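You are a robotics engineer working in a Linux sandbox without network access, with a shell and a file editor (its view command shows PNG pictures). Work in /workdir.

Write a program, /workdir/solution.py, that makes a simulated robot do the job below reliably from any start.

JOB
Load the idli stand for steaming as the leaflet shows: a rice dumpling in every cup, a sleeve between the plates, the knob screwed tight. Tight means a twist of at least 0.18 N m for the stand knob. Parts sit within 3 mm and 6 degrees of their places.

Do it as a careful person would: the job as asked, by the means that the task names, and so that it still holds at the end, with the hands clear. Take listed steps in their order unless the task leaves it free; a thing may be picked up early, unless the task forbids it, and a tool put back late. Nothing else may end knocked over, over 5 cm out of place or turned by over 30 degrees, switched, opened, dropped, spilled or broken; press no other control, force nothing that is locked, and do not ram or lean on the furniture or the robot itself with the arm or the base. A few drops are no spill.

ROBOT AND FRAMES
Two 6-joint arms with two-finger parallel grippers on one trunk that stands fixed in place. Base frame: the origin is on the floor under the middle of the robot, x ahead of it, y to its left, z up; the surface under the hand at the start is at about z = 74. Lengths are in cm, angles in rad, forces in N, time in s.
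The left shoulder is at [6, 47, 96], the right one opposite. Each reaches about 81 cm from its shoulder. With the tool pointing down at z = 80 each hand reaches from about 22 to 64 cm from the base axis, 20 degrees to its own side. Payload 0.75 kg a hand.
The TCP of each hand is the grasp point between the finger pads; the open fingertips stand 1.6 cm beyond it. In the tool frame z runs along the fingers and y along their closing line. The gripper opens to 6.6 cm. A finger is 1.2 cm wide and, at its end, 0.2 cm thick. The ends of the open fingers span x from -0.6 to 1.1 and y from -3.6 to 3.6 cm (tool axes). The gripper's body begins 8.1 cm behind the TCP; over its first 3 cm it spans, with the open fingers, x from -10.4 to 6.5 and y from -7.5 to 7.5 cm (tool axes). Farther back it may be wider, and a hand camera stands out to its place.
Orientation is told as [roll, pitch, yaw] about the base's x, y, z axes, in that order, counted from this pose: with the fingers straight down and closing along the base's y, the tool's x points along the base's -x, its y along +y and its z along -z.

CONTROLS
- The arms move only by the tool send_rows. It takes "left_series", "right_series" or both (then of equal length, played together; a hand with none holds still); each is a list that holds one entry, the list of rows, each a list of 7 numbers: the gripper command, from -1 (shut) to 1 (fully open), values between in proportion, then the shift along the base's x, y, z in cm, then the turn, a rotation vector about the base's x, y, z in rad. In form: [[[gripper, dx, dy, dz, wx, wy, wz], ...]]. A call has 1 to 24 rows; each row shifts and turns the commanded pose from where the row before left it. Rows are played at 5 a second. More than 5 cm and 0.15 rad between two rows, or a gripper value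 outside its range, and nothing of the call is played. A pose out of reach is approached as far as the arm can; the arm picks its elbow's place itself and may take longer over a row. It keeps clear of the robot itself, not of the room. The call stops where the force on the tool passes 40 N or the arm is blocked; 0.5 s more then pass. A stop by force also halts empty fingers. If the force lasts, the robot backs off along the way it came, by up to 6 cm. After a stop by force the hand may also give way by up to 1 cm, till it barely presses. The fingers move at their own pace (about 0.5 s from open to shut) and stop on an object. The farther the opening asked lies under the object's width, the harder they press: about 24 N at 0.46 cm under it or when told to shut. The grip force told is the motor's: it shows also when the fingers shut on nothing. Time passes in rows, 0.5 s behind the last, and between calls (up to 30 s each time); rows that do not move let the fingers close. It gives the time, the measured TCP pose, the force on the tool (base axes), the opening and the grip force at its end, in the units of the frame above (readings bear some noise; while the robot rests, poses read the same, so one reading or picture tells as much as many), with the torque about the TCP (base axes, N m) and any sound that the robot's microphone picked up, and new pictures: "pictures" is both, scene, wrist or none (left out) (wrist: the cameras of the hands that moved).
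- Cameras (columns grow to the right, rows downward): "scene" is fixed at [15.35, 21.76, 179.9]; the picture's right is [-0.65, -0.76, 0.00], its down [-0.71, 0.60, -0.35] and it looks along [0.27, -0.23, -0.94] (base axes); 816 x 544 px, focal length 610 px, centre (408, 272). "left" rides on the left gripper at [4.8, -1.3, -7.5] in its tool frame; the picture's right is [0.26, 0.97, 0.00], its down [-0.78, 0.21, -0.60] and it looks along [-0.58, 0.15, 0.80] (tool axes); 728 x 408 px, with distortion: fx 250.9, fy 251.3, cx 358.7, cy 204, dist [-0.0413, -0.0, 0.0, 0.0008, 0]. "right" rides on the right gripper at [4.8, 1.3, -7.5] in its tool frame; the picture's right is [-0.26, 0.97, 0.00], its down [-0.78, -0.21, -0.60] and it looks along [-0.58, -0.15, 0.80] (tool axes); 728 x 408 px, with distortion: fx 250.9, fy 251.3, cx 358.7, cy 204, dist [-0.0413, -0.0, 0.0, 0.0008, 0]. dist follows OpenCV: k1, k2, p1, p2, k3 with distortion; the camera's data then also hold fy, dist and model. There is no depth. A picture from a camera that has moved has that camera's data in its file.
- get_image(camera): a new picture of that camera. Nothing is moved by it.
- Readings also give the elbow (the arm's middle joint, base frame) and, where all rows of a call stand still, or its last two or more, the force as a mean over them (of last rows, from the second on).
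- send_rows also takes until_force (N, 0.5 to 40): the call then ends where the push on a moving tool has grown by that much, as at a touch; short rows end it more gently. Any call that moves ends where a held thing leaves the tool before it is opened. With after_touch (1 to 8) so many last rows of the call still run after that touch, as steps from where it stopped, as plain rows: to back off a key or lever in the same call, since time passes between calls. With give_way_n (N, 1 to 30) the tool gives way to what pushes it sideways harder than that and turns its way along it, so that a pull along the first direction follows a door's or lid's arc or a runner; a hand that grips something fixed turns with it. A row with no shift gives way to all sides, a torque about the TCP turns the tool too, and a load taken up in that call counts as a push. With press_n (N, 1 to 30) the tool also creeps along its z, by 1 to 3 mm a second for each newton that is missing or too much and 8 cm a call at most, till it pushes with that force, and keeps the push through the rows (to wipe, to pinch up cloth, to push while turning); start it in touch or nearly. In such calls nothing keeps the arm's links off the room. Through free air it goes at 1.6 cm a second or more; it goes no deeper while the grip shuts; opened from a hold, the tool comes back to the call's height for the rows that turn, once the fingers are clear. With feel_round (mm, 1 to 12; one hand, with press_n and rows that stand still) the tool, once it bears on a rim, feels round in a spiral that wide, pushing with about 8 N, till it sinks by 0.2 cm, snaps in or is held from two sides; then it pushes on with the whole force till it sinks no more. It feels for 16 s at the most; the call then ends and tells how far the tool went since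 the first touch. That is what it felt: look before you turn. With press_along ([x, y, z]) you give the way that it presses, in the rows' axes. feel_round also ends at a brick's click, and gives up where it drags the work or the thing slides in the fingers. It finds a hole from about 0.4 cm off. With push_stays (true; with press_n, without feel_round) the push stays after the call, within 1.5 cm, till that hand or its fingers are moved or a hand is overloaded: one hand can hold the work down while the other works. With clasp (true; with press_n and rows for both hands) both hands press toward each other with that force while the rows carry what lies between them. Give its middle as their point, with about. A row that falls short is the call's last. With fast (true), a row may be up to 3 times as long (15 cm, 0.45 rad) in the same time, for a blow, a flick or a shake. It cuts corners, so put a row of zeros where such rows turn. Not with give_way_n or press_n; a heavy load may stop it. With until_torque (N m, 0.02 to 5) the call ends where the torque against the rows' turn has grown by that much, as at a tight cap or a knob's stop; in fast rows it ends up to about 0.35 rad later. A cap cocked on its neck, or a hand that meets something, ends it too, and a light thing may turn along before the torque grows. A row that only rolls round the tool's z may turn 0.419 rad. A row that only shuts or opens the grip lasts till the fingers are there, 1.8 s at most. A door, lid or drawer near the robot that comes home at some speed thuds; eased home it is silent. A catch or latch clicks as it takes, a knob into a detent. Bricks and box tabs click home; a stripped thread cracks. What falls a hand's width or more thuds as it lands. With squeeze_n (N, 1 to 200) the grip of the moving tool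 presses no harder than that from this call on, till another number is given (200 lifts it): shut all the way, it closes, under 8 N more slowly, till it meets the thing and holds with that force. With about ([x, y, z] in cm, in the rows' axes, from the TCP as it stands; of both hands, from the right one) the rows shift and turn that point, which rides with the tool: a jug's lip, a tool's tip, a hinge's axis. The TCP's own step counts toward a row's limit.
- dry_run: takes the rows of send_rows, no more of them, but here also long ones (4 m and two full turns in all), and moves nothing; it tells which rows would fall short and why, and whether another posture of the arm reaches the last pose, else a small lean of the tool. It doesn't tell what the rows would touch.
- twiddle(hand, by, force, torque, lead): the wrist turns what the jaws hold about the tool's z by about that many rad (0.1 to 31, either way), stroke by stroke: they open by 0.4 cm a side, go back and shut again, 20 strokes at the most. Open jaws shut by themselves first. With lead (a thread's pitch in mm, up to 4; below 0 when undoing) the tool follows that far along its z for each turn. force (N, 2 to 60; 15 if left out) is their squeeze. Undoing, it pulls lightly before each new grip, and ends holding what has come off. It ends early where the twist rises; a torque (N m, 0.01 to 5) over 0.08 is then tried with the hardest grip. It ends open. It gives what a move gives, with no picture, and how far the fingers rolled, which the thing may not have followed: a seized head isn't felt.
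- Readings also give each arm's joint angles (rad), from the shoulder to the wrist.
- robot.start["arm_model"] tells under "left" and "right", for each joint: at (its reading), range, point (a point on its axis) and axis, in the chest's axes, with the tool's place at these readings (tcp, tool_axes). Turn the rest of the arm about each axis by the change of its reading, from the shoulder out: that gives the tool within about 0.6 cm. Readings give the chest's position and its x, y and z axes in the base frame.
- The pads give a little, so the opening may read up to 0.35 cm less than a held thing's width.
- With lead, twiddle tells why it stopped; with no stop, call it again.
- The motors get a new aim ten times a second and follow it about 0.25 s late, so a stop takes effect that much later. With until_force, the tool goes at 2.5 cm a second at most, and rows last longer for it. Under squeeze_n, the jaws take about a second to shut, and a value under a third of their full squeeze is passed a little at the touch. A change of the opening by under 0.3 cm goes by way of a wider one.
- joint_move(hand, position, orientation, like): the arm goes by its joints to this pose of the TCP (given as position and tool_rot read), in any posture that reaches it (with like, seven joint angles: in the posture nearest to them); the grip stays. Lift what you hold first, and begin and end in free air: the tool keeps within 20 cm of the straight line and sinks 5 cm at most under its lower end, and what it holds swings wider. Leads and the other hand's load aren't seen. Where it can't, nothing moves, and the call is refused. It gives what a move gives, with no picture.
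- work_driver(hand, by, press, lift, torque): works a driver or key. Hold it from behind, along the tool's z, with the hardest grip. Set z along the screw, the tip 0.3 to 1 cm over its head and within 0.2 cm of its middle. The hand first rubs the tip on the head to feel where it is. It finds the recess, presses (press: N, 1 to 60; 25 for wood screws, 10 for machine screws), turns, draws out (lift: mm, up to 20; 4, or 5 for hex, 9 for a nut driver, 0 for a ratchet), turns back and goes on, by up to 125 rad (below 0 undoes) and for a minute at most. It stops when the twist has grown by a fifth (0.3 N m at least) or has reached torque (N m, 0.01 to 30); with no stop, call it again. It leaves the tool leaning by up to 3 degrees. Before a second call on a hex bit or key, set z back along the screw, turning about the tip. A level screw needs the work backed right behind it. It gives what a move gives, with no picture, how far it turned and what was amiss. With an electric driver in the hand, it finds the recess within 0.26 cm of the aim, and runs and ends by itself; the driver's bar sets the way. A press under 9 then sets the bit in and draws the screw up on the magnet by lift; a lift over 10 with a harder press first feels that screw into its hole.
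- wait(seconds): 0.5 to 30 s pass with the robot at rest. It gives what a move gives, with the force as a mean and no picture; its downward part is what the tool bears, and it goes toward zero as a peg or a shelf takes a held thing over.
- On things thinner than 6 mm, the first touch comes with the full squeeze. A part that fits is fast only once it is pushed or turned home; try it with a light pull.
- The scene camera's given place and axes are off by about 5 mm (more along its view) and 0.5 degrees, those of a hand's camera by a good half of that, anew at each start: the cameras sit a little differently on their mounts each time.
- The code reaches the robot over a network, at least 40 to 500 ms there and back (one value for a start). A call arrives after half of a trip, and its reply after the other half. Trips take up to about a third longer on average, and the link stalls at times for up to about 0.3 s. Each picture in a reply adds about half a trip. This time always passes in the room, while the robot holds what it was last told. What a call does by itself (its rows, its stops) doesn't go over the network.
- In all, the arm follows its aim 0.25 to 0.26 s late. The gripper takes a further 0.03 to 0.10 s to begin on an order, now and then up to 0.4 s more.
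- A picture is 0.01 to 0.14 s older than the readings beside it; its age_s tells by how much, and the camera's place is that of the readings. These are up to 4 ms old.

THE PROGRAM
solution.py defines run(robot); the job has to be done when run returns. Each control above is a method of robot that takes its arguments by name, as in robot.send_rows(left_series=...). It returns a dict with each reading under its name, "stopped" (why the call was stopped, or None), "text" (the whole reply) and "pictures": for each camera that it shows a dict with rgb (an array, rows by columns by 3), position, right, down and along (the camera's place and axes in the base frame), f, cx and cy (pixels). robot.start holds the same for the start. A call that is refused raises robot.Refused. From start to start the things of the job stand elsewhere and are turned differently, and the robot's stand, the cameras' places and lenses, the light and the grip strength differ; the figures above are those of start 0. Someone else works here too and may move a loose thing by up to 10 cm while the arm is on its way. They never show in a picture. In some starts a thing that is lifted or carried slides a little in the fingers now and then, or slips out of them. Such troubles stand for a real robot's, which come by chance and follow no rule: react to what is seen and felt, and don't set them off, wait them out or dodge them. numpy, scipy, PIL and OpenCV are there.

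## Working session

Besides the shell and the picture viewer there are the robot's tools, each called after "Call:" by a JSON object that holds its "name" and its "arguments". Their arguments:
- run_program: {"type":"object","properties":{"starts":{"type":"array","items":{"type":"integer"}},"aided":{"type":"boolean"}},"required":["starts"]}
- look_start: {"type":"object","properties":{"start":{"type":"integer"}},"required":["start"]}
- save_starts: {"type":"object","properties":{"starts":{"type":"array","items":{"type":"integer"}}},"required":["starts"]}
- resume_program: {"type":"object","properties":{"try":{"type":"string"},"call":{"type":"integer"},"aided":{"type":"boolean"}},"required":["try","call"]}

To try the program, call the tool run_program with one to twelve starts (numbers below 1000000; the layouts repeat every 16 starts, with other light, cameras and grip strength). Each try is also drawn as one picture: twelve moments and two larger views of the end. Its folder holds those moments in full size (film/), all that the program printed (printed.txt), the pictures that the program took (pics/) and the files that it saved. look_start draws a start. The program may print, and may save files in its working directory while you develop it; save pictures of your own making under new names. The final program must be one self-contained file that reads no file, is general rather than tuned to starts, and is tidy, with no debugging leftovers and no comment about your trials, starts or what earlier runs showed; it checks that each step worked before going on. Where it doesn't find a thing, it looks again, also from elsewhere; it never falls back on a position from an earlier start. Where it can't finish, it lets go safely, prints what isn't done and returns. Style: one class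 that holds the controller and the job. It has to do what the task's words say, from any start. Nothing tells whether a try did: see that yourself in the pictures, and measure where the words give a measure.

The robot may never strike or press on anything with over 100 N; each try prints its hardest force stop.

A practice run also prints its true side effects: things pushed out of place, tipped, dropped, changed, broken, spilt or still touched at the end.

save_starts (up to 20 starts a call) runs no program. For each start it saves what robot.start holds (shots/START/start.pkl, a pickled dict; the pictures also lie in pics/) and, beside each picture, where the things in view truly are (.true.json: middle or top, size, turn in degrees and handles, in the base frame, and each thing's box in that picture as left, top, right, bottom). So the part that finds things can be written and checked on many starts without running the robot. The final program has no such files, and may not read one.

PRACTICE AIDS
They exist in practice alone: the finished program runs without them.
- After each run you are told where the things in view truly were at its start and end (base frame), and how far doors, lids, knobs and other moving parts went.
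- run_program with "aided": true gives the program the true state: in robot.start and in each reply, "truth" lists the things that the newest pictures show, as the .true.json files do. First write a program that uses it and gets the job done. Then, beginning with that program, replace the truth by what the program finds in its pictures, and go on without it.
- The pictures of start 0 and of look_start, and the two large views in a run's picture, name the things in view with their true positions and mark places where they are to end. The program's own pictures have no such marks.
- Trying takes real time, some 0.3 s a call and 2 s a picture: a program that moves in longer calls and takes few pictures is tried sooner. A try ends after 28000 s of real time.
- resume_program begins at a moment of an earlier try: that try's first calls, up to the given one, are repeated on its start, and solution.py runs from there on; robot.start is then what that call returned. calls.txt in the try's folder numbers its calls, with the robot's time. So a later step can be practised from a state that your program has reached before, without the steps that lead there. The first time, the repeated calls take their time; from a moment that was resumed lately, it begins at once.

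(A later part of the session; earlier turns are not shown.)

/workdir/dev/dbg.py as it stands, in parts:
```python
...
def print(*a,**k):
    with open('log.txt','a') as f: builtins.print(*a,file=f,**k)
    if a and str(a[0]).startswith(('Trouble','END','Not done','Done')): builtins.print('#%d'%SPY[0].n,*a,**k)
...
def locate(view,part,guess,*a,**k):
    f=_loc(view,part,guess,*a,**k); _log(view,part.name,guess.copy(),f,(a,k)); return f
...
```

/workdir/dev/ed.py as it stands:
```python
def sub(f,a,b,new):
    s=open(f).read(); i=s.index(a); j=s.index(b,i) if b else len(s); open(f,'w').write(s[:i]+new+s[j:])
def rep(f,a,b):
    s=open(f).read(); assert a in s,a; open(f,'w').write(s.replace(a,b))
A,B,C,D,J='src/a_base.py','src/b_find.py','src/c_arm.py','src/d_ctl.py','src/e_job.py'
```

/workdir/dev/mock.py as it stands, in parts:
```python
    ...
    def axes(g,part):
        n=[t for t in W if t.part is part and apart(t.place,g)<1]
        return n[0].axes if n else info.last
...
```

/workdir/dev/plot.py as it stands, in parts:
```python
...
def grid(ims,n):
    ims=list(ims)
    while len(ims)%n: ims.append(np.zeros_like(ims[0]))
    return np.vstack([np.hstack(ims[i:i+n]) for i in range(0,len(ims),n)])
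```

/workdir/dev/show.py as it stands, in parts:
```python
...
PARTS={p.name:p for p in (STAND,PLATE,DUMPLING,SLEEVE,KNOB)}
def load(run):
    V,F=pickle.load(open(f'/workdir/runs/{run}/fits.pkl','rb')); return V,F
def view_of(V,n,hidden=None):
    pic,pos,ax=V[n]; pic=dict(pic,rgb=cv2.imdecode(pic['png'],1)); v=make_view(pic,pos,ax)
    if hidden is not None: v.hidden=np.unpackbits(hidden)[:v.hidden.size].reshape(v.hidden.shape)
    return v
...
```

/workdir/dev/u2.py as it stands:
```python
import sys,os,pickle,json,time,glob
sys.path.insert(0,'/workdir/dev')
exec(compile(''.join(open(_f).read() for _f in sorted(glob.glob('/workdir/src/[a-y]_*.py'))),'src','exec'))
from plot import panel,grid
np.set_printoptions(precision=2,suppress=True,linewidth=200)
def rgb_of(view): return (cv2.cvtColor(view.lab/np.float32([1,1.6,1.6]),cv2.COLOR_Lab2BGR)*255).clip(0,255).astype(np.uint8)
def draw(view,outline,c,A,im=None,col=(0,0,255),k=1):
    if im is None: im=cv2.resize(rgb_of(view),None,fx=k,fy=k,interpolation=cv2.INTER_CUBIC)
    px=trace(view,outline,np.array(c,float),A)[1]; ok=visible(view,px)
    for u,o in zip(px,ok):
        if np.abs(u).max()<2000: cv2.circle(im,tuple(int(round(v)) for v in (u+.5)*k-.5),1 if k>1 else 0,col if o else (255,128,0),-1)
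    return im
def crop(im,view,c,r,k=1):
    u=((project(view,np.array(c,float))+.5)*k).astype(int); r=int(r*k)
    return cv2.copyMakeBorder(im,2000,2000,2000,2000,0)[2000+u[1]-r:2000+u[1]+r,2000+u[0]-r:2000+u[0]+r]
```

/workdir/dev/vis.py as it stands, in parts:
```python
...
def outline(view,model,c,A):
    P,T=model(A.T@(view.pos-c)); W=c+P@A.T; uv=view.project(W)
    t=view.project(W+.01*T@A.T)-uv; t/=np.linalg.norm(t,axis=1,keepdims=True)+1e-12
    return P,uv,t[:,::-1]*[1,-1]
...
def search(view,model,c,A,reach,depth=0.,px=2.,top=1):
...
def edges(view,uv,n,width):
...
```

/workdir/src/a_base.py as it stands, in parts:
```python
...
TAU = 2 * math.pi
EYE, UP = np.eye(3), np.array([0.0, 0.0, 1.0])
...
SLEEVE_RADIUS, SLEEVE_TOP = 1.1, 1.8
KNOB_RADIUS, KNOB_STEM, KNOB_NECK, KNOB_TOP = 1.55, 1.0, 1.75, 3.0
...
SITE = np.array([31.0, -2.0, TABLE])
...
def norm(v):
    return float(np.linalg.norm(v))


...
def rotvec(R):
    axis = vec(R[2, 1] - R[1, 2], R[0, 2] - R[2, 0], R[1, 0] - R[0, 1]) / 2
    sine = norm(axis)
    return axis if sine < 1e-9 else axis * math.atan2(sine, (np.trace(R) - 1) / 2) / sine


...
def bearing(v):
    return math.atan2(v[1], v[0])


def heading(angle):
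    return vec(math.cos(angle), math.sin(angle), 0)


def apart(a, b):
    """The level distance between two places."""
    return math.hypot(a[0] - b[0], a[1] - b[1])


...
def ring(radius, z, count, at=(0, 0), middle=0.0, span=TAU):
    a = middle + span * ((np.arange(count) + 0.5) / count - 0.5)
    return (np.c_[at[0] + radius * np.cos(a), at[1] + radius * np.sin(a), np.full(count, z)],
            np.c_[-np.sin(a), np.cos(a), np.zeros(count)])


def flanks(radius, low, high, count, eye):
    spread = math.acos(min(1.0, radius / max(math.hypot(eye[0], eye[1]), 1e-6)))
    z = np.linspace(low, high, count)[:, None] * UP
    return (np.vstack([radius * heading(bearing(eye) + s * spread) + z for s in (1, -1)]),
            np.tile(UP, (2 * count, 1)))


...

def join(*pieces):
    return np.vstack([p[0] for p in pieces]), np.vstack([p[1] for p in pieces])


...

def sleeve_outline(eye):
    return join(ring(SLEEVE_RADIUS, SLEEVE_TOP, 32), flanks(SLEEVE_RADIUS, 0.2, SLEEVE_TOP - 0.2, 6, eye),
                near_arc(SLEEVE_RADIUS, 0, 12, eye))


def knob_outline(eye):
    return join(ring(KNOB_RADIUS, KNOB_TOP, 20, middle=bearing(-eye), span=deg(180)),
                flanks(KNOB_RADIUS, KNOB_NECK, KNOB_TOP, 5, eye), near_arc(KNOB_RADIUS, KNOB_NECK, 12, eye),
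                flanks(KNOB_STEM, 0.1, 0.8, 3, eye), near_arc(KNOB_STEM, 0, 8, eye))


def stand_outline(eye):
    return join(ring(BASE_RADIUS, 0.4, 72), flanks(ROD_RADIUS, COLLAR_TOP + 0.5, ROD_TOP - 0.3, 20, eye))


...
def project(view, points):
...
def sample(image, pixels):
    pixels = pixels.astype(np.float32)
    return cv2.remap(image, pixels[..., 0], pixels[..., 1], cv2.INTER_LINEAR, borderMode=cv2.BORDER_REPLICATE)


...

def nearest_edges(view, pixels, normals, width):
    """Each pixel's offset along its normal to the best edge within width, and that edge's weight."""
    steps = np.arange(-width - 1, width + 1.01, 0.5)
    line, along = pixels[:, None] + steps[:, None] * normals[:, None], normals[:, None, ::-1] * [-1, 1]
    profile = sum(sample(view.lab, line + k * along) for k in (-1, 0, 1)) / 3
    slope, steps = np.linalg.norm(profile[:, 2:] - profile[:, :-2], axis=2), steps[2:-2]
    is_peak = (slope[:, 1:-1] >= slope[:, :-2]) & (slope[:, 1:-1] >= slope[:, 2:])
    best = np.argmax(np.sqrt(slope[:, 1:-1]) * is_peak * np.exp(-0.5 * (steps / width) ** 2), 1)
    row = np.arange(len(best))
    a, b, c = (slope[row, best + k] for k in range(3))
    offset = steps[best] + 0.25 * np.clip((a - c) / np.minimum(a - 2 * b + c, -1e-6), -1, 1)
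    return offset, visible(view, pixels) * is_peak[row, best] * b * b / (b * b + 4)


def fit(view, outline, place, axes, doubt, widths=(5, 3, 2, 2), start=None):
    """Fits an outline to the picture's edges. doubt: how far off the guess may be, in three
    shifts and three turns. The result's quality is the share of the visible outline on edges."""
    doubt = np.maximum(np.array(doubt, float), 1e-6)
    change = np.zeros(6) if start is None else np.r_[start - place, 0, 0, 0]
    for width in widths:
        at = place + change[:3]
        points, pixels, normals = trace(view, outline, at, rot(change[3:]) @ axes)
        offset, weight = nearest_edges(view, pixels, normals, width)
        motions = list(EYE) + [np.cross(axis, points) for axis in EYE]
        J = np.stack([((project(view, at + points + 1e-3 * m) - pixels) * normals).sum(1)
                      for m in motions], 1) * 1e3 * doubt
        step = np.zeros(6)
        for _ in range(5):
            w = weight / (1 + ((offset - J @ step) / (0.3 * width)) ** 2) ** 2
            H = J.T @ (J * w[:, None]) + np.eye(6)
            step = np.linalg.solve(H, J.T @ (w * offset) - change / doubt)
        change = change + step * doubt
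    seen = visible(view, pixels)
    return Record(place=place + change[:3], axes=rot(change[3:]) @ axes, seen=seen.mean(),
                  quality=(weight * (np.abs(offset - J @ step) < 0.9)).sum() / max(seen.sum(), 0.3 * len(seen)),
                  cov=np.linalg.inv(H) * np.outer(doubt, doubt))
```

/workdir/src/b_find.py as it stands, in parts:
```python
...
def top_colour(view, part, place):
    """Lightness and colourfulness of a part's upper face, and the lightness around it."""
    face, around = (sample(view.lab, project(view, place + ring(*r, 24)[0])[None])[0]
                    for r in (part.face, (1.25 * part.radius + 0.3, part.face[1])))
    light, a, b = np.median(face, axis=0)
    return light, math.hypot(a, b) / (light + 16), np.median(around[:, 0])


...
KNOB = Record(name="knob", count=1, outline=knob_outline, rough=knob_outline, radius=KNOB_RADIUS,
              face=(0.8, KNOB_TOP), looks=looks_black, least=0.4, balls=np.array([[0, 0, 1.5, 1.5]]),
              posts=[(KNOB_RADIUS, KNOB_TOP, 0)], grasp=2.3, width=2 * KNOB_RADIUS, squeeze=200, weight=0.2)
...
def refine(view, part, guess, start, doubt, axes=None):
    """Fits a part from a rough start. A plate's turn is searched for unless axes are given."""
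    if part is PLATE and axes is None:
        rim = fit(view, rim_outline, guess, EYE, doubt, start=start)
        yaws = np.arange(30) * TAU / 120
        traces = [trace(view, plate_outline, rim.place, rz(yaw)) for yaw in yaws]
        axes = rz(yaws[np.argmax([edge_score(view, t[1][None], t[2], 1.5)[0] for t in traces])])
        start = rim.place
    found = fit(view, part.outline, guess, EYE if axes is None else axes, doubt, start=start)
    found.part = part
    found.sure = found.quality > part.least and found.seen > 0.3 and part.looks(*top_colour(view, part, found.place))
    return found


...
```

```bash
cd /workdir && cat > dev/cen.py <<'E'
import sys,glob,re,numpy as np,math
def offs(T):
    P=[t for t in T if t[0]=='plate']; out={}
    for d in T:
        if d[0]!='dumpl': continue
        p=[p for p in P if abs(d[3]-p[3]-.3)<.6]
        if not p: continue
        p=p[0]; rel=np.array(d[1:3])-p[1:3]
        cs=[4.5*np.array([math.cos(a),math.sin(a)]) for a in np.radians(p[4]-45+90*np.arange(4))]
        k=int(np.argmin([np.linalg.norm(rel-c) for c in cs])); e=rel-cs[k]; u=cs[k]/4.5
        out[(round(p[3]),k)]=(e,e@u,e@[-u[1],u[0]],d[5],round(math.degrees(math.atan2(u[1],u[0]))))
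    return out
for run in sorted(glob.glob('runs/%s_*'%sys.argv[1])):
    first={}; last={}
    for l in open(run+'/log.txt'):
        if l.startswith('T ['):
            o=offs(eval(l[2:]))
            for k,v in o.items(): first.setdefault(k,v); last[k]=v
    print(run[5:],' '.join('%d/%d:%+.2f,%+.2f%s'%(k[0],v[4],v[1],v[2],'' if np.linalg.norm(last[k][0])<.27 else '(%.2f!)'%np.linalg.norm(last[k][0])) for k,v in sorted(first.items())), 'tilt',max([v[3] for v in last.values()]+[0]))
E
python3 dev/cen.py 021; python3 dev/show.py 021_start7 458,465,475,484,493 3 70 && cp dev/a.png dev/b.png;  python3 dev/show.py 021_start13 552,543 3 70
```

```text
021_start10 77/106:-0.06,-0.13 77/-164:-0.04,-0.03 82/61:+0.15,+0.06 82/151:-0.20,-0.13 82/-119:-0.07,+0.05 82/-29:-0.02,-0.03 87/17:-0.04,-0.11 87/107:-0.01,-0.01 87/-163:+0.09,-0.04 87/-73:-0.04,-0.11 tilt 0
021_start11 77/15:-0.04,+0.05 77/-164:-0.19,-0.20 77/-74:+0.06,-0.06 82/60:-0.06,-0.09 82/150:+0.03,-0.04 82/-120:-0.02,+0.04 82/-30:+0.20,+0.06 87/15:-0.04,+0.05 87/105:-0.06,-0.05 87/-165:-0.18,-0.12(0.40!) 87/-75:+0.03,-0.08 tilt 0
021_start12 77/15:-0.06,-0.05 77/-165:-0.06,-0.05 77/-75:-0.04,+0.05 82/60:-0.06,-0.09 82/150:+0.08,-0.13 82/-120:+0.03,-0.04(0.28!) 82/-30:-0.16,+0.08(0.28!) 87/15:+0.06,+0.02 87/105:+0.06,+0.02 87/-165:-0.09,-0.15(0.34!) 87/-75:-0.13,+0.07(0.31!) tilt 0
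021_start13 77/16:+0.16,-0.09 77/-164:-0.01,+0.06 82/61:+0.10,+0.15 82/152:-0.29,-0.03(0.27!) 82/-118:-0.25,-0.12(0.29!) 82/-28:-0.02,-0.11 87/17:-0.01,-0.01 87/107:+0.12,+0.05 87/-163:+0.02,+0.08 87/-73:+0.06,-0.14 88/-116:-0.12,-0.09 88/-26:+0.02,+0.09 88/64:+0.06,+0.22 88/154:+0.15,-0.18 tilt 100
021_start2 77/105:+0.09,+0.12 77/-75:-0.01,+0.14 tilt 0
021_start3 77/16:-0.01,+0.06 77/-164:-0.19,-0.20 78/-121:+0.03,+0.04 78/59:-0.14,-0.07 82/61:+0.07,+0.02 82/151:-0.07,+0.05 82/-119:+0.02,+0.10 82/-29:+0.02,+0.10 83/-75:+0.03,-0.08 83/15:-0.16,-0.02 83/105:-0.04,+0.05 83/-165:-0.04,+0.05 87/17:+0.24,+0.12 87/107:+0.03,-0.23 87/-163:-0.26,-0.15(0.30!) 87/-73:-0.07,+0.11 88/-120:+0.20,+0.06 88/-30:-0.10,-0.23 88/60:-0.28,-0.11(0.30!) 88/150:-0.02,+0.04 tilt 2
021_start5 77/16:-0.08,+0.19 77/-74:-0.23,+0.02 82/62:+0.02,+0.02 82/152:-0.16,-0.07 82/-118:+0.06,-0.06 82/-28:-0.03,+0.11 87/18:-0.07,+0.03 87/108:-0.01,-0.09 87/-162:-0.04,-0.19(0.31!) 87/-72:-0.07,+0.03(0.30!) tilt 0
021_start6 77/16:-0.08,+0.19 77/106:-0.06,-0.13 77/-164:-0.26,-0.07(0.38!) 77/-74:-0.13,-0.00 82/61:+0.10,+0.15 82/151:-0.02,-0.03 82/-119:-0.11,-0.08 82/-29:-0.21,+0.09 87/16:+0.09,+0.04(0.33!) 87/106:+0.06,-0.06 87/-164:+0.06,-0.06 87/-74:-0.10,+0.09(0.36!) tilt 0
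021_start7 77/5:-0.08,+0.01 77/95:-0.09,-0.08 77/-165:-0.18,-0.12 77/-75:-0.11,+0.17 82/60:+0.11,+0.01 82/150:+0.04,-0.27 82/-120:+0.03,-0.04 82/-30:-0.11,-0.01 87/15:+0.11,+0.21 87/105:-0.06,-0.05 87/-165:+0.03,-0.08 87/-75:-0.13,+0.07 tilt 0
021_start8 77/15:-0.13,+0.07 77/105:+0.13,-0.10 82/61:+0.10,+0.15 82/151:+0.07,+0.02 82/-119:-0.02,-0.03 82/-29:-0.16,+0.01 87/16:-0.04,-0.03 87/106:+0.06,-0.06(0.27!) 87/-164:+0.03,-0.16 87/-74:-0.04,-0.03 tilt 0
```

View /workdir/dev/b.png

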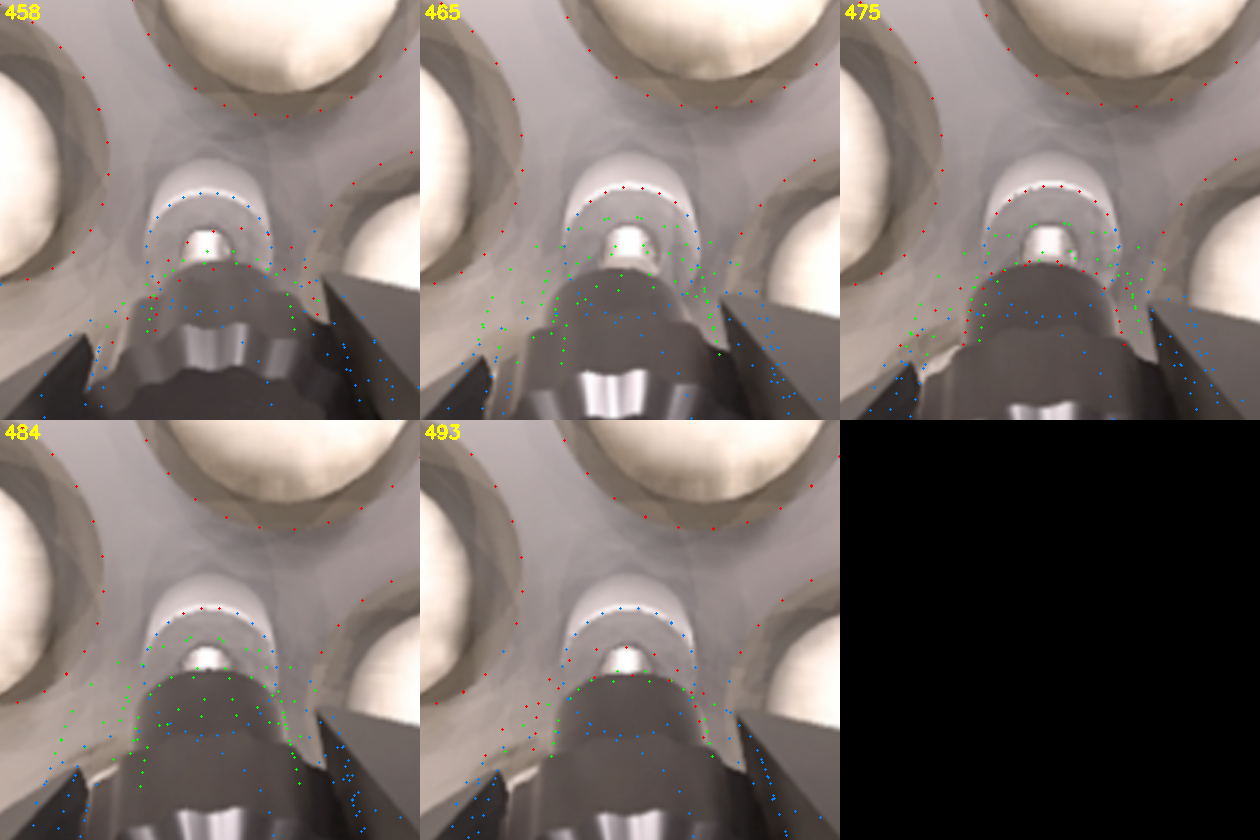

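```bash
cd /workdir && for s in 2 3 5 6 7 8 10 11 12 13; do echo -n "$s: "; grep -A1 "PUSH #" runs/021_start$s/log.txt | python3 -c "
import sys,re
o=[]
for l in sys.stdin:
    m=re.match(r'\s+PUSH #(\d+) (\w+) 0.6:\[[^\]]*\]\[(?:array\(\[([^\]]*)\]\))?',l)
    if m: o.append('%s#%s(%s)'%(m[2][0],m[1],(m[3] or '').replace(' ','')))
    if 'PUSHED False' in l: o[-1]+='MISS'
print(*o)"; done; grep -h -A3 "SLIP" runs/021_start*/log.txt | grep SLIP | cut -c1-100; grep -h "^T" runs/021_start7/log.txt | tail -1 | cut -c1-600; python3 -c "
import pickle;s=pickle.load(open('shots/0/start.pkl','rb'));print(s['arm_model']['right']['range'])"; grep -c "turn_plate" runs/021_start*/log.txt | tr '\n' ' '
```

```text
2: p#81(-0.1,0.) p#288(0.1,-0.1)MISS p#301(0.1,-0.2)MISS p#318(0.1,0.1)
3: p#86(0.,-0.1) s#188(-0.1,-0.3) p#219(0.1,-0.1) s#313(0.,-0.1) p#337(0.,-0.1)MISS p#350(-0.3,-0.2)MISS p#366(0.1,0.) k#473()
5: p#79(-0.1,-0.1) s#172(0.,0.) p#204(-0.1,-0.1) s#293(0.,-0.1) p#324(0.,0.) k#441(0.,0.1)
6: p#77(-0.1,0.) s#199(-0.2,-0.4) p#232(0.1,0.) s#334(0.,-0.2) p#363(-0.2,0.1) k#478(0.,0.1)
7: p#117(-0.1,0.) s#211(0.,-0.1) p#241(-0.1,0.) s#329(0.,-0.2) p#359(-0.1,-0.2) k#461()MISS k#470()MISS k#480()MISS k#489()MISS k#497()MISS k#506()
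8: p#82(-0.1,-0.1) s#191(-0.2,0.1) p#221(0.1,0.) s#305(0.,-0.2) p#332(-0.1,0.1) k#436()
10: p#83(-0.1,-0.1) s#213(-0.2,-0.2) p#247(0.,0.) s#334(-0.2,0.) p#361(-0.1,0.) k#459()
11: p#80(0.,0.) s#183(-0.1,-0.4) p#213(0.,-0.1) s#327(0.,-0.3) p#356(0.1,0.) k#472()
12: p#116(0.,0.) s#233(0.1,-0.3) p#264(0.2,-0.2) s#390(0.1,-0.2) p#417(-0.1,-0.1) k#538(0.,0.1)MISS k#547(-0.1,0.3)
13: p#107(-0.2,0.1) s#225(-0.2,-0.2) p#258(0.1,0.1) s#372(0.,-0.3)MISS s#385(-0.1,-0.1) p#411(-0.1,-0.1)MISS p#428(0.,-0.3) k#556(0.1,-0.1)
   SLIP 466.9 [21.29, 25.02, 101.16] [50.02, -22.96, 81.2]
   SLIP 243.2 [20.98, 24.34, 101.47] [60.08, -17.63, 85.2]
   SLIP 527.6 [20.73, 24.21, 101.4] [50.65, -16.54, 89.8]
   SLIP 613.1 [20.75, 24.19, 101.43] [49.57, -22.45, 87.69]
   SLIP 838.7 [20.55, 24.15, 101.06] [39.91, -18.93, 94.63]
   SLIP 1109.7 [20.54, 24.14, 101.07] [31.91, -3.69, 93.57]
   SLIP 125.1 [47.79, 41.15, 82.36] [21.59, -23.96, 101.27]
   SLIP 651.5 [21.63, 25.2, 101.62] [52.46, -9.72, 84.95]
   SLIP 932.5 [21.78, 25.12, 101.85] [39.65, -19.42, 95.33]
   SLIP 196.3 [21.77, 25.08, 101.34] [49.27, -5.44, 90.93]
   SLIP 309.4 [21.8, 25.06, 101.37] [55.86, -30.35, 80.95]
   SLIP 423.1 [21.8, 25.06, 101.36] [54.03, -15.88, 84.74]
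   SLIP 613.5 [20.87, 25.78, 101.25] [37.74, -13.41, 92.85]
   SLIP 478.3 [21.67, 25.49, 101.47] [50.41, -24.55, 81.14]
   SLIP 697.2 [21.7, 25.58, 101.43] [43.89, -17.45, 90.36]
   SLIP 916.6 [21.7, 25.54, 101.44] [30.65, -2.85, 93.03]
   SLIP 832.0 [21.33, 25.01, 101.83] [30.86, -21.17, 78.9]
T [('stand', 30.8, 0.3, 82.2, -147.0, 0), ('plate', 30.8, 0.3, 77.4, 50.0, 0), ('dumpl', 31.9, -3.8, 87.7, 71.0, 0), ('dumpl', 26.4, -0.7, 87.7, 159.0, 0), ('dumpl', 35.1, 1.8, 87.7, -81.0, 0), ('dumpl', 29.7, 4.7, 87.7, -2.0, 0), ('sleev', 30.8, 0.3, 84.9, 171.0, 0), ('plate', 30.8, 0.3, 82.4, 95.0, 0), ('dumpl', 34.2, -2.5, 82.7, -134.0, 0), ('dumpl', 27.5, 3.3, 82.7, -169.0, 0), ('dumpl', 33.7, 3.8, 82.7, -77.0, 0), ('plate', 30.8, 0.4, 87.4, 60.0, 0), ('dumpl', 31.4, -4.1, 77.7, 150.0, 0), ('dumpl', 35.2, 0.7, 77.7, -17.0, 0), ('dumpl', 30.5, 4.7, 77.7, -176.0, 0), ('knob', 39.3, -3.1, 75.
[[-3.05433, 3.05433], [-1.81514, 1.22173], [0.0, 0.0], [0.03491, 3.10669], [-3.05433, 3.05433], [-1.8326, 2.19911], [-3.05433, 3.05433]]
runs/021_start10/log.txt:0 runs/021_start11/log.txt:0 runs/021_start12/log.txt:0 runs/021_start13/log.txt:0 runs/021_start2/log.txt:0 runs/021_start3/log.txt:0 runs/021_start5/log.txt:0 runs/021_start6/log.txt:0 runs/021_start7/log.txt:2 runs/021_start8/log.txt:0 
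```

```bash
cd /workdir && python3 - <<'E'
import re,glob,numpy as np
# quality of sleeve fits on the stand: true and false
for run in sorted(glob.glob('runs/021_*')):
    step=None; o=[]
    for l in open(run+'/log.txt'):
        if l.startswith('=='): step=l.split()[-1]
        m=re.match(r"\s+#(\d+) sleeve \[([^\]]*)\] (.*)",l)
        if m:
            p=list(map(float,m[2].split()))
            if abs(p[0]-31)<4 and abs(p[1]+2)<4 and p[2]<86:
                q=re.search(r"\[([^\]]*)\], 'q (\S+)",m[3])
                if q or step=='add_sleeve': o.append('%s#%s %s'%(step[-6:],m[1],q and (q[2]+' dz'+q[1].split(',')[2])))
                else: o.append('.')
    print(run[9:],*o)
E
awk '/== #516/,/== #632/' runs/021_start7/log.txt | grep -v "dumpling\|plate \[" | cut -c1-180 | head -30
```

```text
start10 . . . sleeve#218 0.68 dz -0.07 . . sleeve#338 0.67 dz -0.07
start11 . . . sleeve#188 0.71 dz 0.0 . . . sleeve#331 0.69 dz -0.01
start12 . . . . sleeve#238 0.66 dz 0.01 . . . . . sleeve#394 0.66 dz -0.04
start13 . . . . sleeve#230 0.51 dz 0.0 . . . sleeve#389 0.53 dz -0.02
start2 . . . . . . . ecover#267 0.54 dz -0.03
start3 . . . sleeve#192 0.69 dz -0.03 . . sleeve#318 0.60 dz -0.05
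start5 . . . sleeve#177 0.67 dz -0.03 . . sleeve#298 0.60 dz -0.02
start6 . . . sleeve#204 0.63 dz -0.02 . . . sleeve#338 0.60 dz -0.01
start7 . . sleeve#215 0.74 dz 0.0 . . sleeve#333 0.67 dz -0.01
start8 . . . . sleeve#195 0.72 dz -0.03 . . sleeve#309 0.62 dz -0.01
== #516 t=830 recover
  #518 send_rows stopped in row 1 (right hand): the held thing left the tool; the commanded pose is now the measured one ['stopped in row 1 (right hand): the held thing left the to
   SLIP 832.0 [21.33, 25.01, 101.83] [30.86, -21.17, 78.9]
    #525 knob [30.68 -0.13 89.37] None
T [('stand', 30.8, 0.3, 82.2, -147.0, 0), ('plate', 30.8, 0.3, 77.4, 50.0, 0), ('dumpl', 31.2, -4.0, 87.7, 61.0, 0), ('dumpl', 26.3, 0.0, 87.7, 150.0, 0), ('dumpl', 35.3, 1.0, 87.7
== #525 t=841 turn_plate
   SHIFT #532 ('idli plate', 87) (30.8, 0.4, 50.0) -> (30.8, 0.4, 60.0) ['<module>', 'work', 'turn_plate']
    #536 knob [30.7  -0.14 89.39] None
T [('stand', 30.8, 0.3, 82.2, -147.0, 0), ('plate', 30.8, 0.3, 77.4, 50.0, 0), ('dumpl', 31.9, -3.8, 87.7, 71.0, 0), ('dumpl', 26.4, -0.7, 87.7, 159.0, 0), ('dumpl', 35.1, 1.8, 87.
== #536 t=857 add_knob
    #568 knob [36.54 -8.12 75.13] None
T [('stand', 30.8, 0.3, 82.2, -147.0, 0), ('plate', 30.8, 0.3, 77.4, 50.0, 0), ('dumpl', 31.9, -3.8, 87.7, 71.0, 0), ('dumpl', 26.4, -0.7, 87.7, 159.0, 0), ('dumpl', 35.1, 1.8, 87.
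Trouble: the knob is not where it was.
== #568 t=934 recover
    #577 knob [30.67 -0.1  89.41] None
T [('stand', 30.8, 0.3, 82.2, -147.0, 0), ('plate', 30.8, 0.3, 77.4, 50.0, 0), ('dumpl', 31.9, -3.8, 87.7, 71.0, 0), ('dumpl', 26.4, -0.7, 87.7, 159.0, 0), ('dumpl', 35.1, 1.8, 87.
== #577 t=946 add_knob
    #588 knob [ 67.43 -15.21  74.87] None
T [('stand', 30.8, 0.3, 82.2, -147.0, 0), ('plate', 30.8, 0.3, 77.4, 50.0, 0), ('dumpl', 31.9, -3.8, 87.7, 71.0, 0), ('dumpl', 26.4, -0.7, 87.7, 159.0, 0), ('dumpl', 35.1, 1.8, 87.
Trouble: the knob is not where it was.
== #588 t=967 recover
    #597 knob [30.67 -0.16 89.39] None
T [('stand', 30.8, 0.3, 82.2, -147.0, 0), ('plate', 30.8, 0.3, 77.4, 50.0, 0), ('dumpl', 31.9, -3.8, 87.7, 71.0, 0), ('dumpl', 26.4, -0.7, 87.7, 159.0, 0), ('dumpl', 35.1, 1.8, 87.
== #597 t=980 add_knob
    #604 knob [ 69.62 -13.82  74.91] None
T [('stand', 30.8, 0.3, 82.2, -147.0, 0), ('plate', 30.8, 0.3, 77.4, 50.0, 0), ('dumpl', 31.9, -3.8, 87.7, 71.0, 0), ('dumpl', 26.4, -0.7, 87.7, 159.0, 0), ('dumpl', 35.1, 1.8, 87.
Trouble: the knob is not where it was.
== #604 t=993 recover
    #613 knob [30.68 -0.12 89.41] None
T [('stand', 30.8, 0.3, 82.2, -147.0, 0), ('plate', 30.8, 0.3, 77.4, 50.0, 0), ('dumpl', 31.9, -3.8, 87.7, 71.0, 0), ('dumpl', 26.4, -0.7, 87.7, 159.0, 0), ('dumpl', 35.1, 1.8, 87.
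```

```bash
cd /workdir && cat > dev/kn.py <<'E'
import sys; sys.path.insert(0,'/workdir/dev')
from show import *
ims=[]
for run,ns in (('021_start13',(524,543,552)),('021_start7',(432,458,568)),('021_start6',(539,)),('021_start3',(468,))):
    V,F=load(run)
    for n in ns:
        f=[f for f in F if f[0]==n and f[1]=='knob'][0]; v=view_of(V,n); c=(f[3][0] if f[3] else f[2])
        r=int(2.8*v.focal[0]/norm(c+1.5*UP-v.position)); k=200/r
        im=cv2.resize(rgb_of(v),None,fx=k,fy=k,interpolation=cv2.INTER_CUBIC); im=(255*(im/255.)**.6).astype(np.uint8)
        draw(v,knob_outline,c,f[3][1] if f[3] else EYE,im,k=k)
        ims.append(cv2.resize(crop(im,v,c+1.5*UP,r,k),(400,400)))
cv2.imwrite('dev/a.png',grid(ims,4))
E
python3 dev/kn.py
```

```text
(no output)
```

View /workdir/dev/a.png

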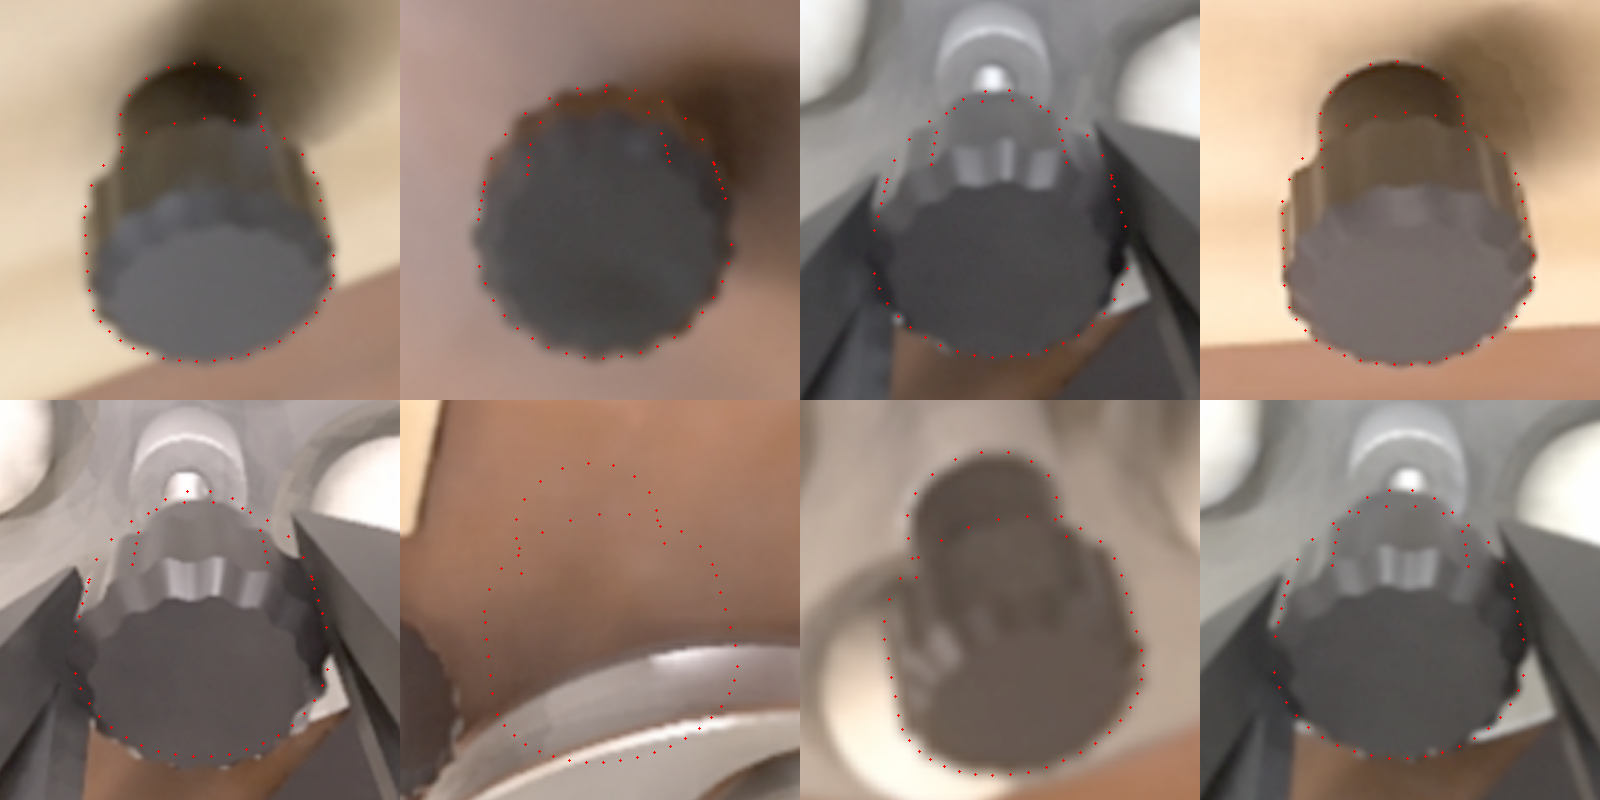

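```bash
cd /workdir && cp -r src src_v3 && python3 - <<'E'
import sys; sys.path.insert(0,'dev')
from ed import *
sub(A,"def flanks(","def join(",'''def spread(radius, eye):
    """Half the angle over which an upright cylinder's side is seen."""
    return math.acos(min(1.0, radius / max(math.hypot(eye[0], eye[1]), 1e-6)))


def flanks(radius, low, high, count, eye):
    z = np.linspace(low, high, count)[:, None] * UP
    return (np.vstack([radius * heading(bearing(eye) + s * spread(radius, eye)) + z for s in (1, -1)]),
            np.tile(UP, (2 * count, 1)))


def cylinder(radius, low, high, eye, whole_face=False):
    """A cylinder's silhouette, with all of the edge of the end that faces the camera if asked."""
    near = 2 * spread(radius, eye)
    pieces = [flanks(radius, low + 0.2, high - 0.2, int(3.5 * (high - low)) * (near > 0), eye)]
    for z, facing in ((low, eye[2] < low), (high, eye[2] > high)):
        middle, span = (bearing(-eye), TAU - near * (not whole_face)) if facing else (bearing(eye), near)
        pieces.append(ring(radius, z, int(4.7 * radius * span), middle=middle, span=span))
    return join(*pieces)


def clear_of(outline, radius, low, high, eye):
    """The part of an outline whose lines of sight miss a cylinder."""
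    sights = outline[0] - eye
    sights /= np.linalg.norm(sights, axis=1, keepdims=True)
    line = outline[0] + np.linspace(-4, 4, 60)[:, None, None] * sights
    inside = (np.hypot(line[..., 0], line[..., 1]) < radius) & (line[..., 2] > low) & (line[..., 2] < high)
    return tuple(array[~inside.any(0)] for array in outline)


''')
sub(A,"def sleeve_outline(","def stand_outline(",'''def sleeve_outline(eye):
    return cylinder(SLEEVE_RADIUS, 0, SLEEVE_TOP, eye, whole_face=True)


def knob_outline(eye):
    head, stem = (KNOB_RADIUS, KNOB_NECK, KNOB_TOP, eye), (KNOB_STEM, 0, KNOB_NECK, eye)
    return join(clear_of(cylinder(*head), *stem), clear_of(cylinder(*stem), *head))


''')
rep(A,"widths=(5, 3, 2, 2), start=None):","widths=(5, 3, 2, 2), start=None, slack=0.0):")
rep(A,'''The result's quality is the share of the visible outline on edges."""
''','''slack: how far the true edges may stray from the outline.
    The result's quality is the share of the visible outline that lies on edges."""
    slack *= view.focal[0] / norm(place - view.position)
''')
rep(A,"nearest_edges(view, pixels, normals, width)\n        motions","nearest_edges(view, pixels, normals, width + slack)\n        motions")
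rep(A,"/ (0.3 * width)) ** 2) ** 2","/ (0.3 * width + slack)) ** 2) ** 2")
rep(A,"(np.abs(offset - J @ step) < 0.9)).sum() / max(seen.sum(), 0.3 * len(seen)),","(np.abs(offset - J @ step) < 0.9 + slack)).sum() / max(seen.sum(), 0.3 * len(seen)),")
rep(B,"doubt, start=start)\n    found.part","doubt, start=start, slack=0.04 * (part is KNOB))\n    found.part")
E
cat > dev/kn2.py <<'E'
import sys; sys.path.insert(0,'/workdir/dev')
from show import *
for run in sorted(glob.glob('runs/021_*')):
    V,F=load(run[5:]); o=[]
    for n,name,guess,f,hid,extra in F:
        if name!=sys.argv[1]: continue
        a,k=extra; v=view_of(V,n,hid)
        if len(a)>3 and a[3] is not None and a[3][2,2]<.99: continue
        g=locate(v,PARTS[name],guess,*a,**k)
        if f or g: o.append('#%d z%.0f %s>%s %s'%(n,guess[2],f and '%.2f'%f[2],g and '%.2f'%g.quality,(g.place-(f[0] if f else guess)).round(2) if g else ''))
    print(run[9:],*o,sep=' | ')
E
python3 dev/kn2.py knob; python3 dev/kn2.py sleeve | cut -c1-700
```

```text
start10 | #431 z75 0.80>0.92 [-0.01 -0.    0.  ] | #447 z74 0.64>0.89 [ 0.06  0.05 -0.14] | #515 z89 0.89>0.96 [ 0.06  0.03 -0.07]
start11 | #440 z75 0.73>0.93 [-0.    0.01 -0.  ] | #457 z74 0.69>0.88 [ 0.03  0.02 -0.08] | #467 z91 0.53>0.89 [-0.05  0.07 -0.24] | #527 z89 0.92>0.97 [ 0.04  0.02 -0.04]
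start12 | #504 z75 0.73>0.91 [-0.01 -0.02  0.02] | #523 z74 0.64>0.88 [ 0.02  0.03 -0.06] | #536 z92 0.57>0.84 [-0.   -0.02  0.02] | #542 z91 0.58>0.83 [-0.03 -0.   -0.05] | #605 z89 0.93>0.98 [-0. -0. -0.] | #624 z89 0.89>0.98 [ 0.05  0.02 -0.05] | #632 z89 0.89>0.97 [ 0.05  0.01 -0.05] | #651 z89 0.88>0.98 [ 0.01  0.01 -0.01]
start13 | #524 z75 0.73>0.91 [ 0.01  0.   -0.01] | #543 z74 0.64>0.84 [-0.01 -0.    0.01] | #552 z91 0.47>0.75 [ 0.04  0.03 -0.02]
start2
start3 | #439 z75 0.79>0.94 [ 0.04 -0.   -0.02] | #459 z74 0.68>0.87 [ 0.    0.02 -0.02] | #468 z91 0.50>0.88 [ 0.    0.   -0.02]
start5 | #408 z75 0.78>0.91 [-0.01 -0.01  0.01] | #425 z74 0.62>0.85 [ 0.01  0.02 -0.05] | #436 z91 0.44>0.82 [-0.01 -0.   -0.01] | #497 z89 0.74>0.93 [ 0.1   0.06 -0.07]
start6 | #449 z75 0.78>0.94 [-0.01  0.01  0.01] | #466 z74 0.65>0.88 [ 0.01  0.01 -0.03] | #539 z89 0.84>0.93 [ 0.06  0.03 -0.05]
start7 | #432 z75 0.75>0.94 [ 0.01  0.   -0.01] | #451 z74 0.66>0.92 [ 0.03  0.01 -0.07] | #475 z91 0.64>None  | #484 z92 None>0.61 [ 0.51 -0.67  0.87] | #632 z75 None>0.53 [ 1.19  1.22 -0.2 ] | #660 z75 None>0.59 [ 0.67  2.11 -0.98]
start8 | #407 z75 0.73>0.93 [ 0.04 -0.03 -0.05] | #423 z74 0.66>0.88 [ 0.05  0.02 -0.09] | #432 z92 0.45>0.81 [-0.02  0.03 -0.13] | #498 z90 0.87>0.96 [ 0.04  0.02 -0.05]
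start10 | #167 z75 0.91>0.91 [-0.01  0.    0.  ] | #174 z93 0.82>0.83 [-0. -0.  0.] | #196 z74 0.84>0.83 [ 0. -0.  0.] | #202 z93 0.91>0.90 [-0.02 -0.12  0.1 ] | #204 z92 0.85>0.86 [-0.   -0.01  0.01] | #218 z79 0.68>0.70 [ 0. -0. -0.] | #316 z75 0.88>0.90 [ 0.  0. -0.] | #325 z93 0.96>0.97 [ 0.01 -0.   -0.  ] | #327 z92 0.78>0.81 [0. 0. 0.] | #338 z84 0.67>0.68 [-0. -0.  0.]
start11 | #163 z75 0.91>0.88 [ 0.01 -0.01 -0.01] | #171 z93 0.85>0.87 [ 0.    0.01 -0.01] | #173 z92 0.87>0.90 [-0.03 -0.13  0.12] | #188 z79 0.71>0.74 [-0.  0. -0.] | #306 z75 0.88>0.87 [ 0.  0. -0.] | #316 z93 0.91>0.92 [ 0.  0. -0.] | #318 z92 0.87>0.91 [ 0. -0.  0.] | #331 z84 0.69>0.69 [ 0.01 -0.   -0.  ]
start12 | #215 z75 0.95>0.95 [-0. -0. -0.] | #222 z93 0.82>0.83 [-0. -0.  0.] | #224 z92 0.88>0.89 [-0.   -0.01  0.  ] | #238 z79 0.66>0.69 [ 0.01  0.   -0.  ] | #371 z75 0.91>0.90 [-0. -0.  0.] | #380 z93 0.84>0.89 [-0.  0.  0.] | #382 z92 0.92>0.95 [ 0.    0.01 -0.01] | #394 z84 0.66>0.64 [-0. -0.  0.]
start13 | #203 z75 0.86>0.82 [ 0. -0. -0.] | #213 z92 0.70>0.75 [-0.  0. -0.] | #215 z92 0.85>0.89 [ 0.    0.01 -0.01] | #230 z79 0.51>0.51 [-0. -0.  0.] | #336 z75 0.75>0.78 [ 0.02 -0.   -0.01] | #362 z75 0.89>0.87 [ 0. -0. -0.] | #368 z93 0.92>0.90 [ 0.01 -0.01  0.  ] | #370 z92 0.90>0.88 [ 0.  0. -0.] | #375 z93 0.89>0.89 [ 0.    0.01 -0.01] | #377 z92 0.89>0.85 [-0.  0. -0.] | #389 z84 0.53>0.52 [-0.  0.  0.]
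start2 | #203 z79 None>0.50 [-0.02 -0.03 -0.03] | #210 z75 0.88>0.86 [-0. -0.  0.] | #228 z75 0.89>0.93 [ 0.01 -0.   -0.  ] | #237 z93 0.83>0.83 [ 0. -0. -0.] | #267 z79 0.54>0.52 [ 0. -0.  0.]
start3 | #168 z75 0.89>0.89 [ 0.01  0.   -0.  ] | #177 z93 0.83>0.83 [-0.  0. -0.] | #180 z92 0.85>0.86 [-0.01 -0.01  0.01] | #192 z79 0.69>0.68 [-0.  0. -0.] | #292 z75 0.81>0.80 [ 0.  0. -0.] | #302 z93 0.88>0.90 [-0. -0. -0.] | #304 z92 0.89>0.92 [-0.   -0.01 -0.  ] | #318 z84 0.60>0.60 [ 0. -0. -0.]
start5 | #155 z75 0.88>0.86 [ 0.01 -0.   -0.  ] | #161 z93 0.88>0.92 [ 0.  0. -0.] | #163 z92 0.93>0.93 [ 0.    0.03 -0.01] | #177 z79 0.67>0.66 [ 0. -0.  0.] | #275 z75 0.86>0.91 [-0.  0.  0.] | #282 z93 0.88>0.89 [-0.    0.01 -0.  ] | #284 z92 0.92>0.91 [-0.   -0.01  0.  ] | #298 z84 0.60>0.62 [-0. -0. -0.]
start6 | #151 z75 0.89>0.87 [ 0. -0. -0.] | #157 z93 0.81>0.82 [ 0.01 -0.   -0.  ] | #178 z74 0.79>0.78 [-0.    0.01 -0.  ] | #186 z93 0.74>0.77 [-0.   -0.   -0.01] | #189 z92 0.78>0.82 [-0.01  0.02 -0.01] | #204 z79 0.63>0.64 [ 0.  0. -0.] | #317 z75 0.89>0.90 [-0.01 -0.    0.  ] | #323 z93 0.86>0.88 [ 0. -0.  0.] | #325 z92 0.89>0.90 [-0.    0.02 -0.  ] | #338 z84 0.60>0.60 [-0. -0. -0.]
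start7 | #191 z75 0.92>0.93 [ 0. -0. -0.] | #198 z93 0.91>0.88 [ 0.03  0.13 -0.13] | #203 z92 0.94>0.95 [ 0. -0. -0.] | #215 z79 0.74>0.73 [0. 0. 0.] | #310 z75 0.89>0.88 [ 0.01 -0.   -0.  ] | #320 z93 0.90>0.85 [-0.   -0.01  0.  ] | #322 z92 0.86>0.87 [-0.02 -0.11  0.1 ] | #333 z84 0.67>0.69 [-0. -0. -0.]
start8 | #172 z75 0.90>0.88 [ 0. -0. -0.] | #179 z93 0.92>0.92 [ 0. -0. -0.] | #181 z92 0.91>0.92 [ 0.   -0.01  0.  ] | #195 z79 0.72>0.72 [ 0. -0. -0.] | #288 z75 0.88>0.92 [-0. -0.  0.] | #294 z93 0.95>0.91 [ 0.   -0.01  0.01] | #296 z92 0.94>0.94 [ 0. -0.  0.] | #309 z84 0.62>0.62 [-0. -0. -0.]
```

```bash
cd /workdir && cat > dev/kn3.py <<'E'
import sys; sys.path.insert(0,'/workdir/dev')
from show import *
for run in ('021_start7','021_start10','021_start6'):
    V,F=load(run); done=set()
    for n,name,guess,f,hid,extra in F:
        if name!='knob' or guess[2]<91 or n in done: continue
        done.add(n); a,k=extra; v=view_of(V,n,hid)
        g=locate(v,KNOB,guess,*a,lenient=True)
        print(run,n,g and (g.quality.round(2),g.seen.round(2),g.place-guess,np.degrees(rotvec(g.axes@a[3].T)),np.round(top_colour(v,KNOB,g.place),1)))
E
python3 dev/kn3.py
cat > dev/sl.py <<'E'
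import sys; sys.path.insert(0,'/workdir/dev')
from show import *
ims=[]
for run in sorted(glob.glob('runs/021_*')):
    V,F=load(run[5:]); o=[]
    for n,name,guess,f,hid,extra in F:
        if name!='sleeve' or apart(guess,SITE)>4 or guess[2]>86: continue
        v=view_of(V,n,hid); r=[]
        for z in (0,SLEEVE_TOP):
            g=fit(v,lambda eye:ring(SLEEVE_RADIUS-.02,z,40),guess,EYE,[.08,.08,.08,0,0,0],(2,2)); r.append(g.quality)
        face=[np.median(sample(v.lab,project(v,guess+ring(.8,z,16,middle=bearing(v.position-guess),span=3.5)[0])[None])[0][:,0]) for z in (0,SLEEVE_TOP)]
        true=bool(f) and 'start2' not in run
        o.append('%s%.2f/%.2f L%.0f/%.0f'%('T' if true else '',*r,*face))
        if (true or f or len(o)==3) and len(ims)<32:
            rr=int(3*v.focal[0]/norm(guess-v.position)); k=100/rr
            im=cv2.resize(rgb_of(v),None,fx=k,fy=k,interpolation=cv2.INTER_CUBIC)
            im=cv2.resize(crop(im,v,guess+.5*UP,rr,k),(200,200)); cv2.putText(im,'T' if true else 'no',(4,18),0,.6,(0,255,255),2); ims.append(im)
    print(run[9:],*o,sep=' | ')
cv2.imwrite('dev/a.png',grid(ims,8))
E
python3 dev/sl.py
```

```text
021_start7 458 (np.float64(0.84), np.float64(0.58), array([-0.05,  0.1 ,  0.04]), array([-1.17, -2.2 ,  0.  ]), array([16.1,  0.2, 21.5], dtype=float32))
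021_start7 465 (np.float64(0.93), np.float64(0.61), array([-0.01,  0.48, -0.49]), array([-1.21,  0.85, -0.  ]), array([21.5,  0.2, 28.8], dtype=float32))
021_start7 475 (np.float64(0.91), np.float64(0.63), array([ 0.15,  0.25, -0.3 ]), array([-5.88, -1.62, -0.  ]), array([20.3,  0.2, 25.7], dtype=float32))
021_start7 484 (np.float64(0.8), np.float64(0.54), array([-0.01,  0.05, -0.12]), array([-1.87, -1.63, -0.  ]), array([20.3,  0.2, 27. ], dtype=float32))
021_start7 493 (np.float64(0.8), np.float64(0.54), array([-0.01,  0.05, -0.12]), array([-1.72, -1.43, -0.  ]), array([20.2,  0.2, 28.1], dtype=float32))
021_start7 501 (np.float64(0.58), np.float64(0.73), array([ 0.08,  0.7 , -1.01]), array([ 0.08,  1.08, -0.  ]), array([24.9,  0.1, 28.3], dtype=float32))
021_start10 454 (np.float64(0.88), np.float64(0.62), array([-0.01,  0.11, -0.09]), array([-0.54, -0.91,  0.  ]), array([17.7,  0.2, 20.4], dtype=float32))
021_start6 473 (np.float64(0.8), np.float64(0.58), array([ 0.07, -0.02,  0.08]), array([-0.92, -1.17,  0.  ]), array([10.9,  0.3, 15. ], dtype=float32))
start10 | 0.44/0.35 L64/67 | 0.82/0.26 L65/43 | 0.81/0.26 L65/56 | T0.44/0.66 L62/60 | 0.41/0.04 L63/68 | 0.62/0.27 L69/65 | T0.39/0.61 L73/59
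start11 | 0.68/0.27 L53/53 | 0.69/0.23 L55/53 | 0.80/0.40 L51/33 | T0.55/0.66 L50/59 | 0.57/0.05 L55/60 | 0.49/0.15 L52/55 | 0.62/0.23 L50/53 | T0.44/0.62 L56/49
start12 | 0.60/0.26 L62/59 | 0.62/0.21 L59/57 | 0.84/0.29 L57/35 | 0.85/0.36 L63/47 | T0.60/0.74 L52/60 | 0.62/0.08 L58/64 | 0.52/0.11 L61/65 | 0.69/0.15 L65/69 | 0.72/0.12 L63/58 | 0.72/0.18 L56/54 | T0.34/0.65 L67/57
start13 | 0.38/0.29 L57/60 | 0.29/0.11 L56/58 | 0.54/0.15 L53/41 | 0.42/0.07 L50/37 | T0.33/0.52 L49/51 | 0.38/0.05 L55/58 | 0.36/0.20 L50/48 | 0.37/0.20 L52/49 | T0.22/0.46 L63/54
start2 | 0.64/0.21 L60/61 | 0.60/0.14 L57/54 | 0.60/0.15 L57/56 | 0.72/0.48 L58/44 | 0.83/0.36 L58/36 | 0.80/0.32 L54/39 | 0.72/0.39 L53/46 | 0.81/0.44 L59/41
start3 | 0.49/0.31 L56/59 | 0.25/0.16 L56/55 | 0.42/0.27 L55/39 | T0.55/0.58 L55/56 | 0.33/0.07 L53/58 | 0.48/0.15 L63/56 | T0.34/0.50 L66/57
start5 | 0.52/0.27 L56/57 | 0.63/0.17 L61/56 | 0.61/0.30 L61/36 | T0.45/0.63 L51/52 | 0.28/0.14 L58/61 | 0.50/0.11 L61/52 | T0.37/0.54 L65/60
start6 | 0.52/0.31 L55/55 | 0.51/0.26 L53/34 | 0.57/0.22 L52/41 | T0.56/0.63 L45/51 | 0.27/0.07 L57/60 | 0.54/0.22 L57/52 | 0.50/0.16 L53/48 | T0.47/0.51 L57/52
start7 | 0.61/0.27 L68/68 | 0.86/0.37 L74/57 | T0.36/0.59 L68/71 | 0.59/0.11 L72/77 | 0.68/0.26 L75/71 | T0.44/0.63 L74/68
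start8 | 0.54/0.30 L52/51 | 0.72/0.36 L56/42 | 0.77/0.36 L55/39 | 0.84/0.38 L58/42 | T0.48/0.73 L46/52 | 0.50/0.11 L56/59 | 0.56/0.23 L54/50 | T0.40/0.53 L59/53
```

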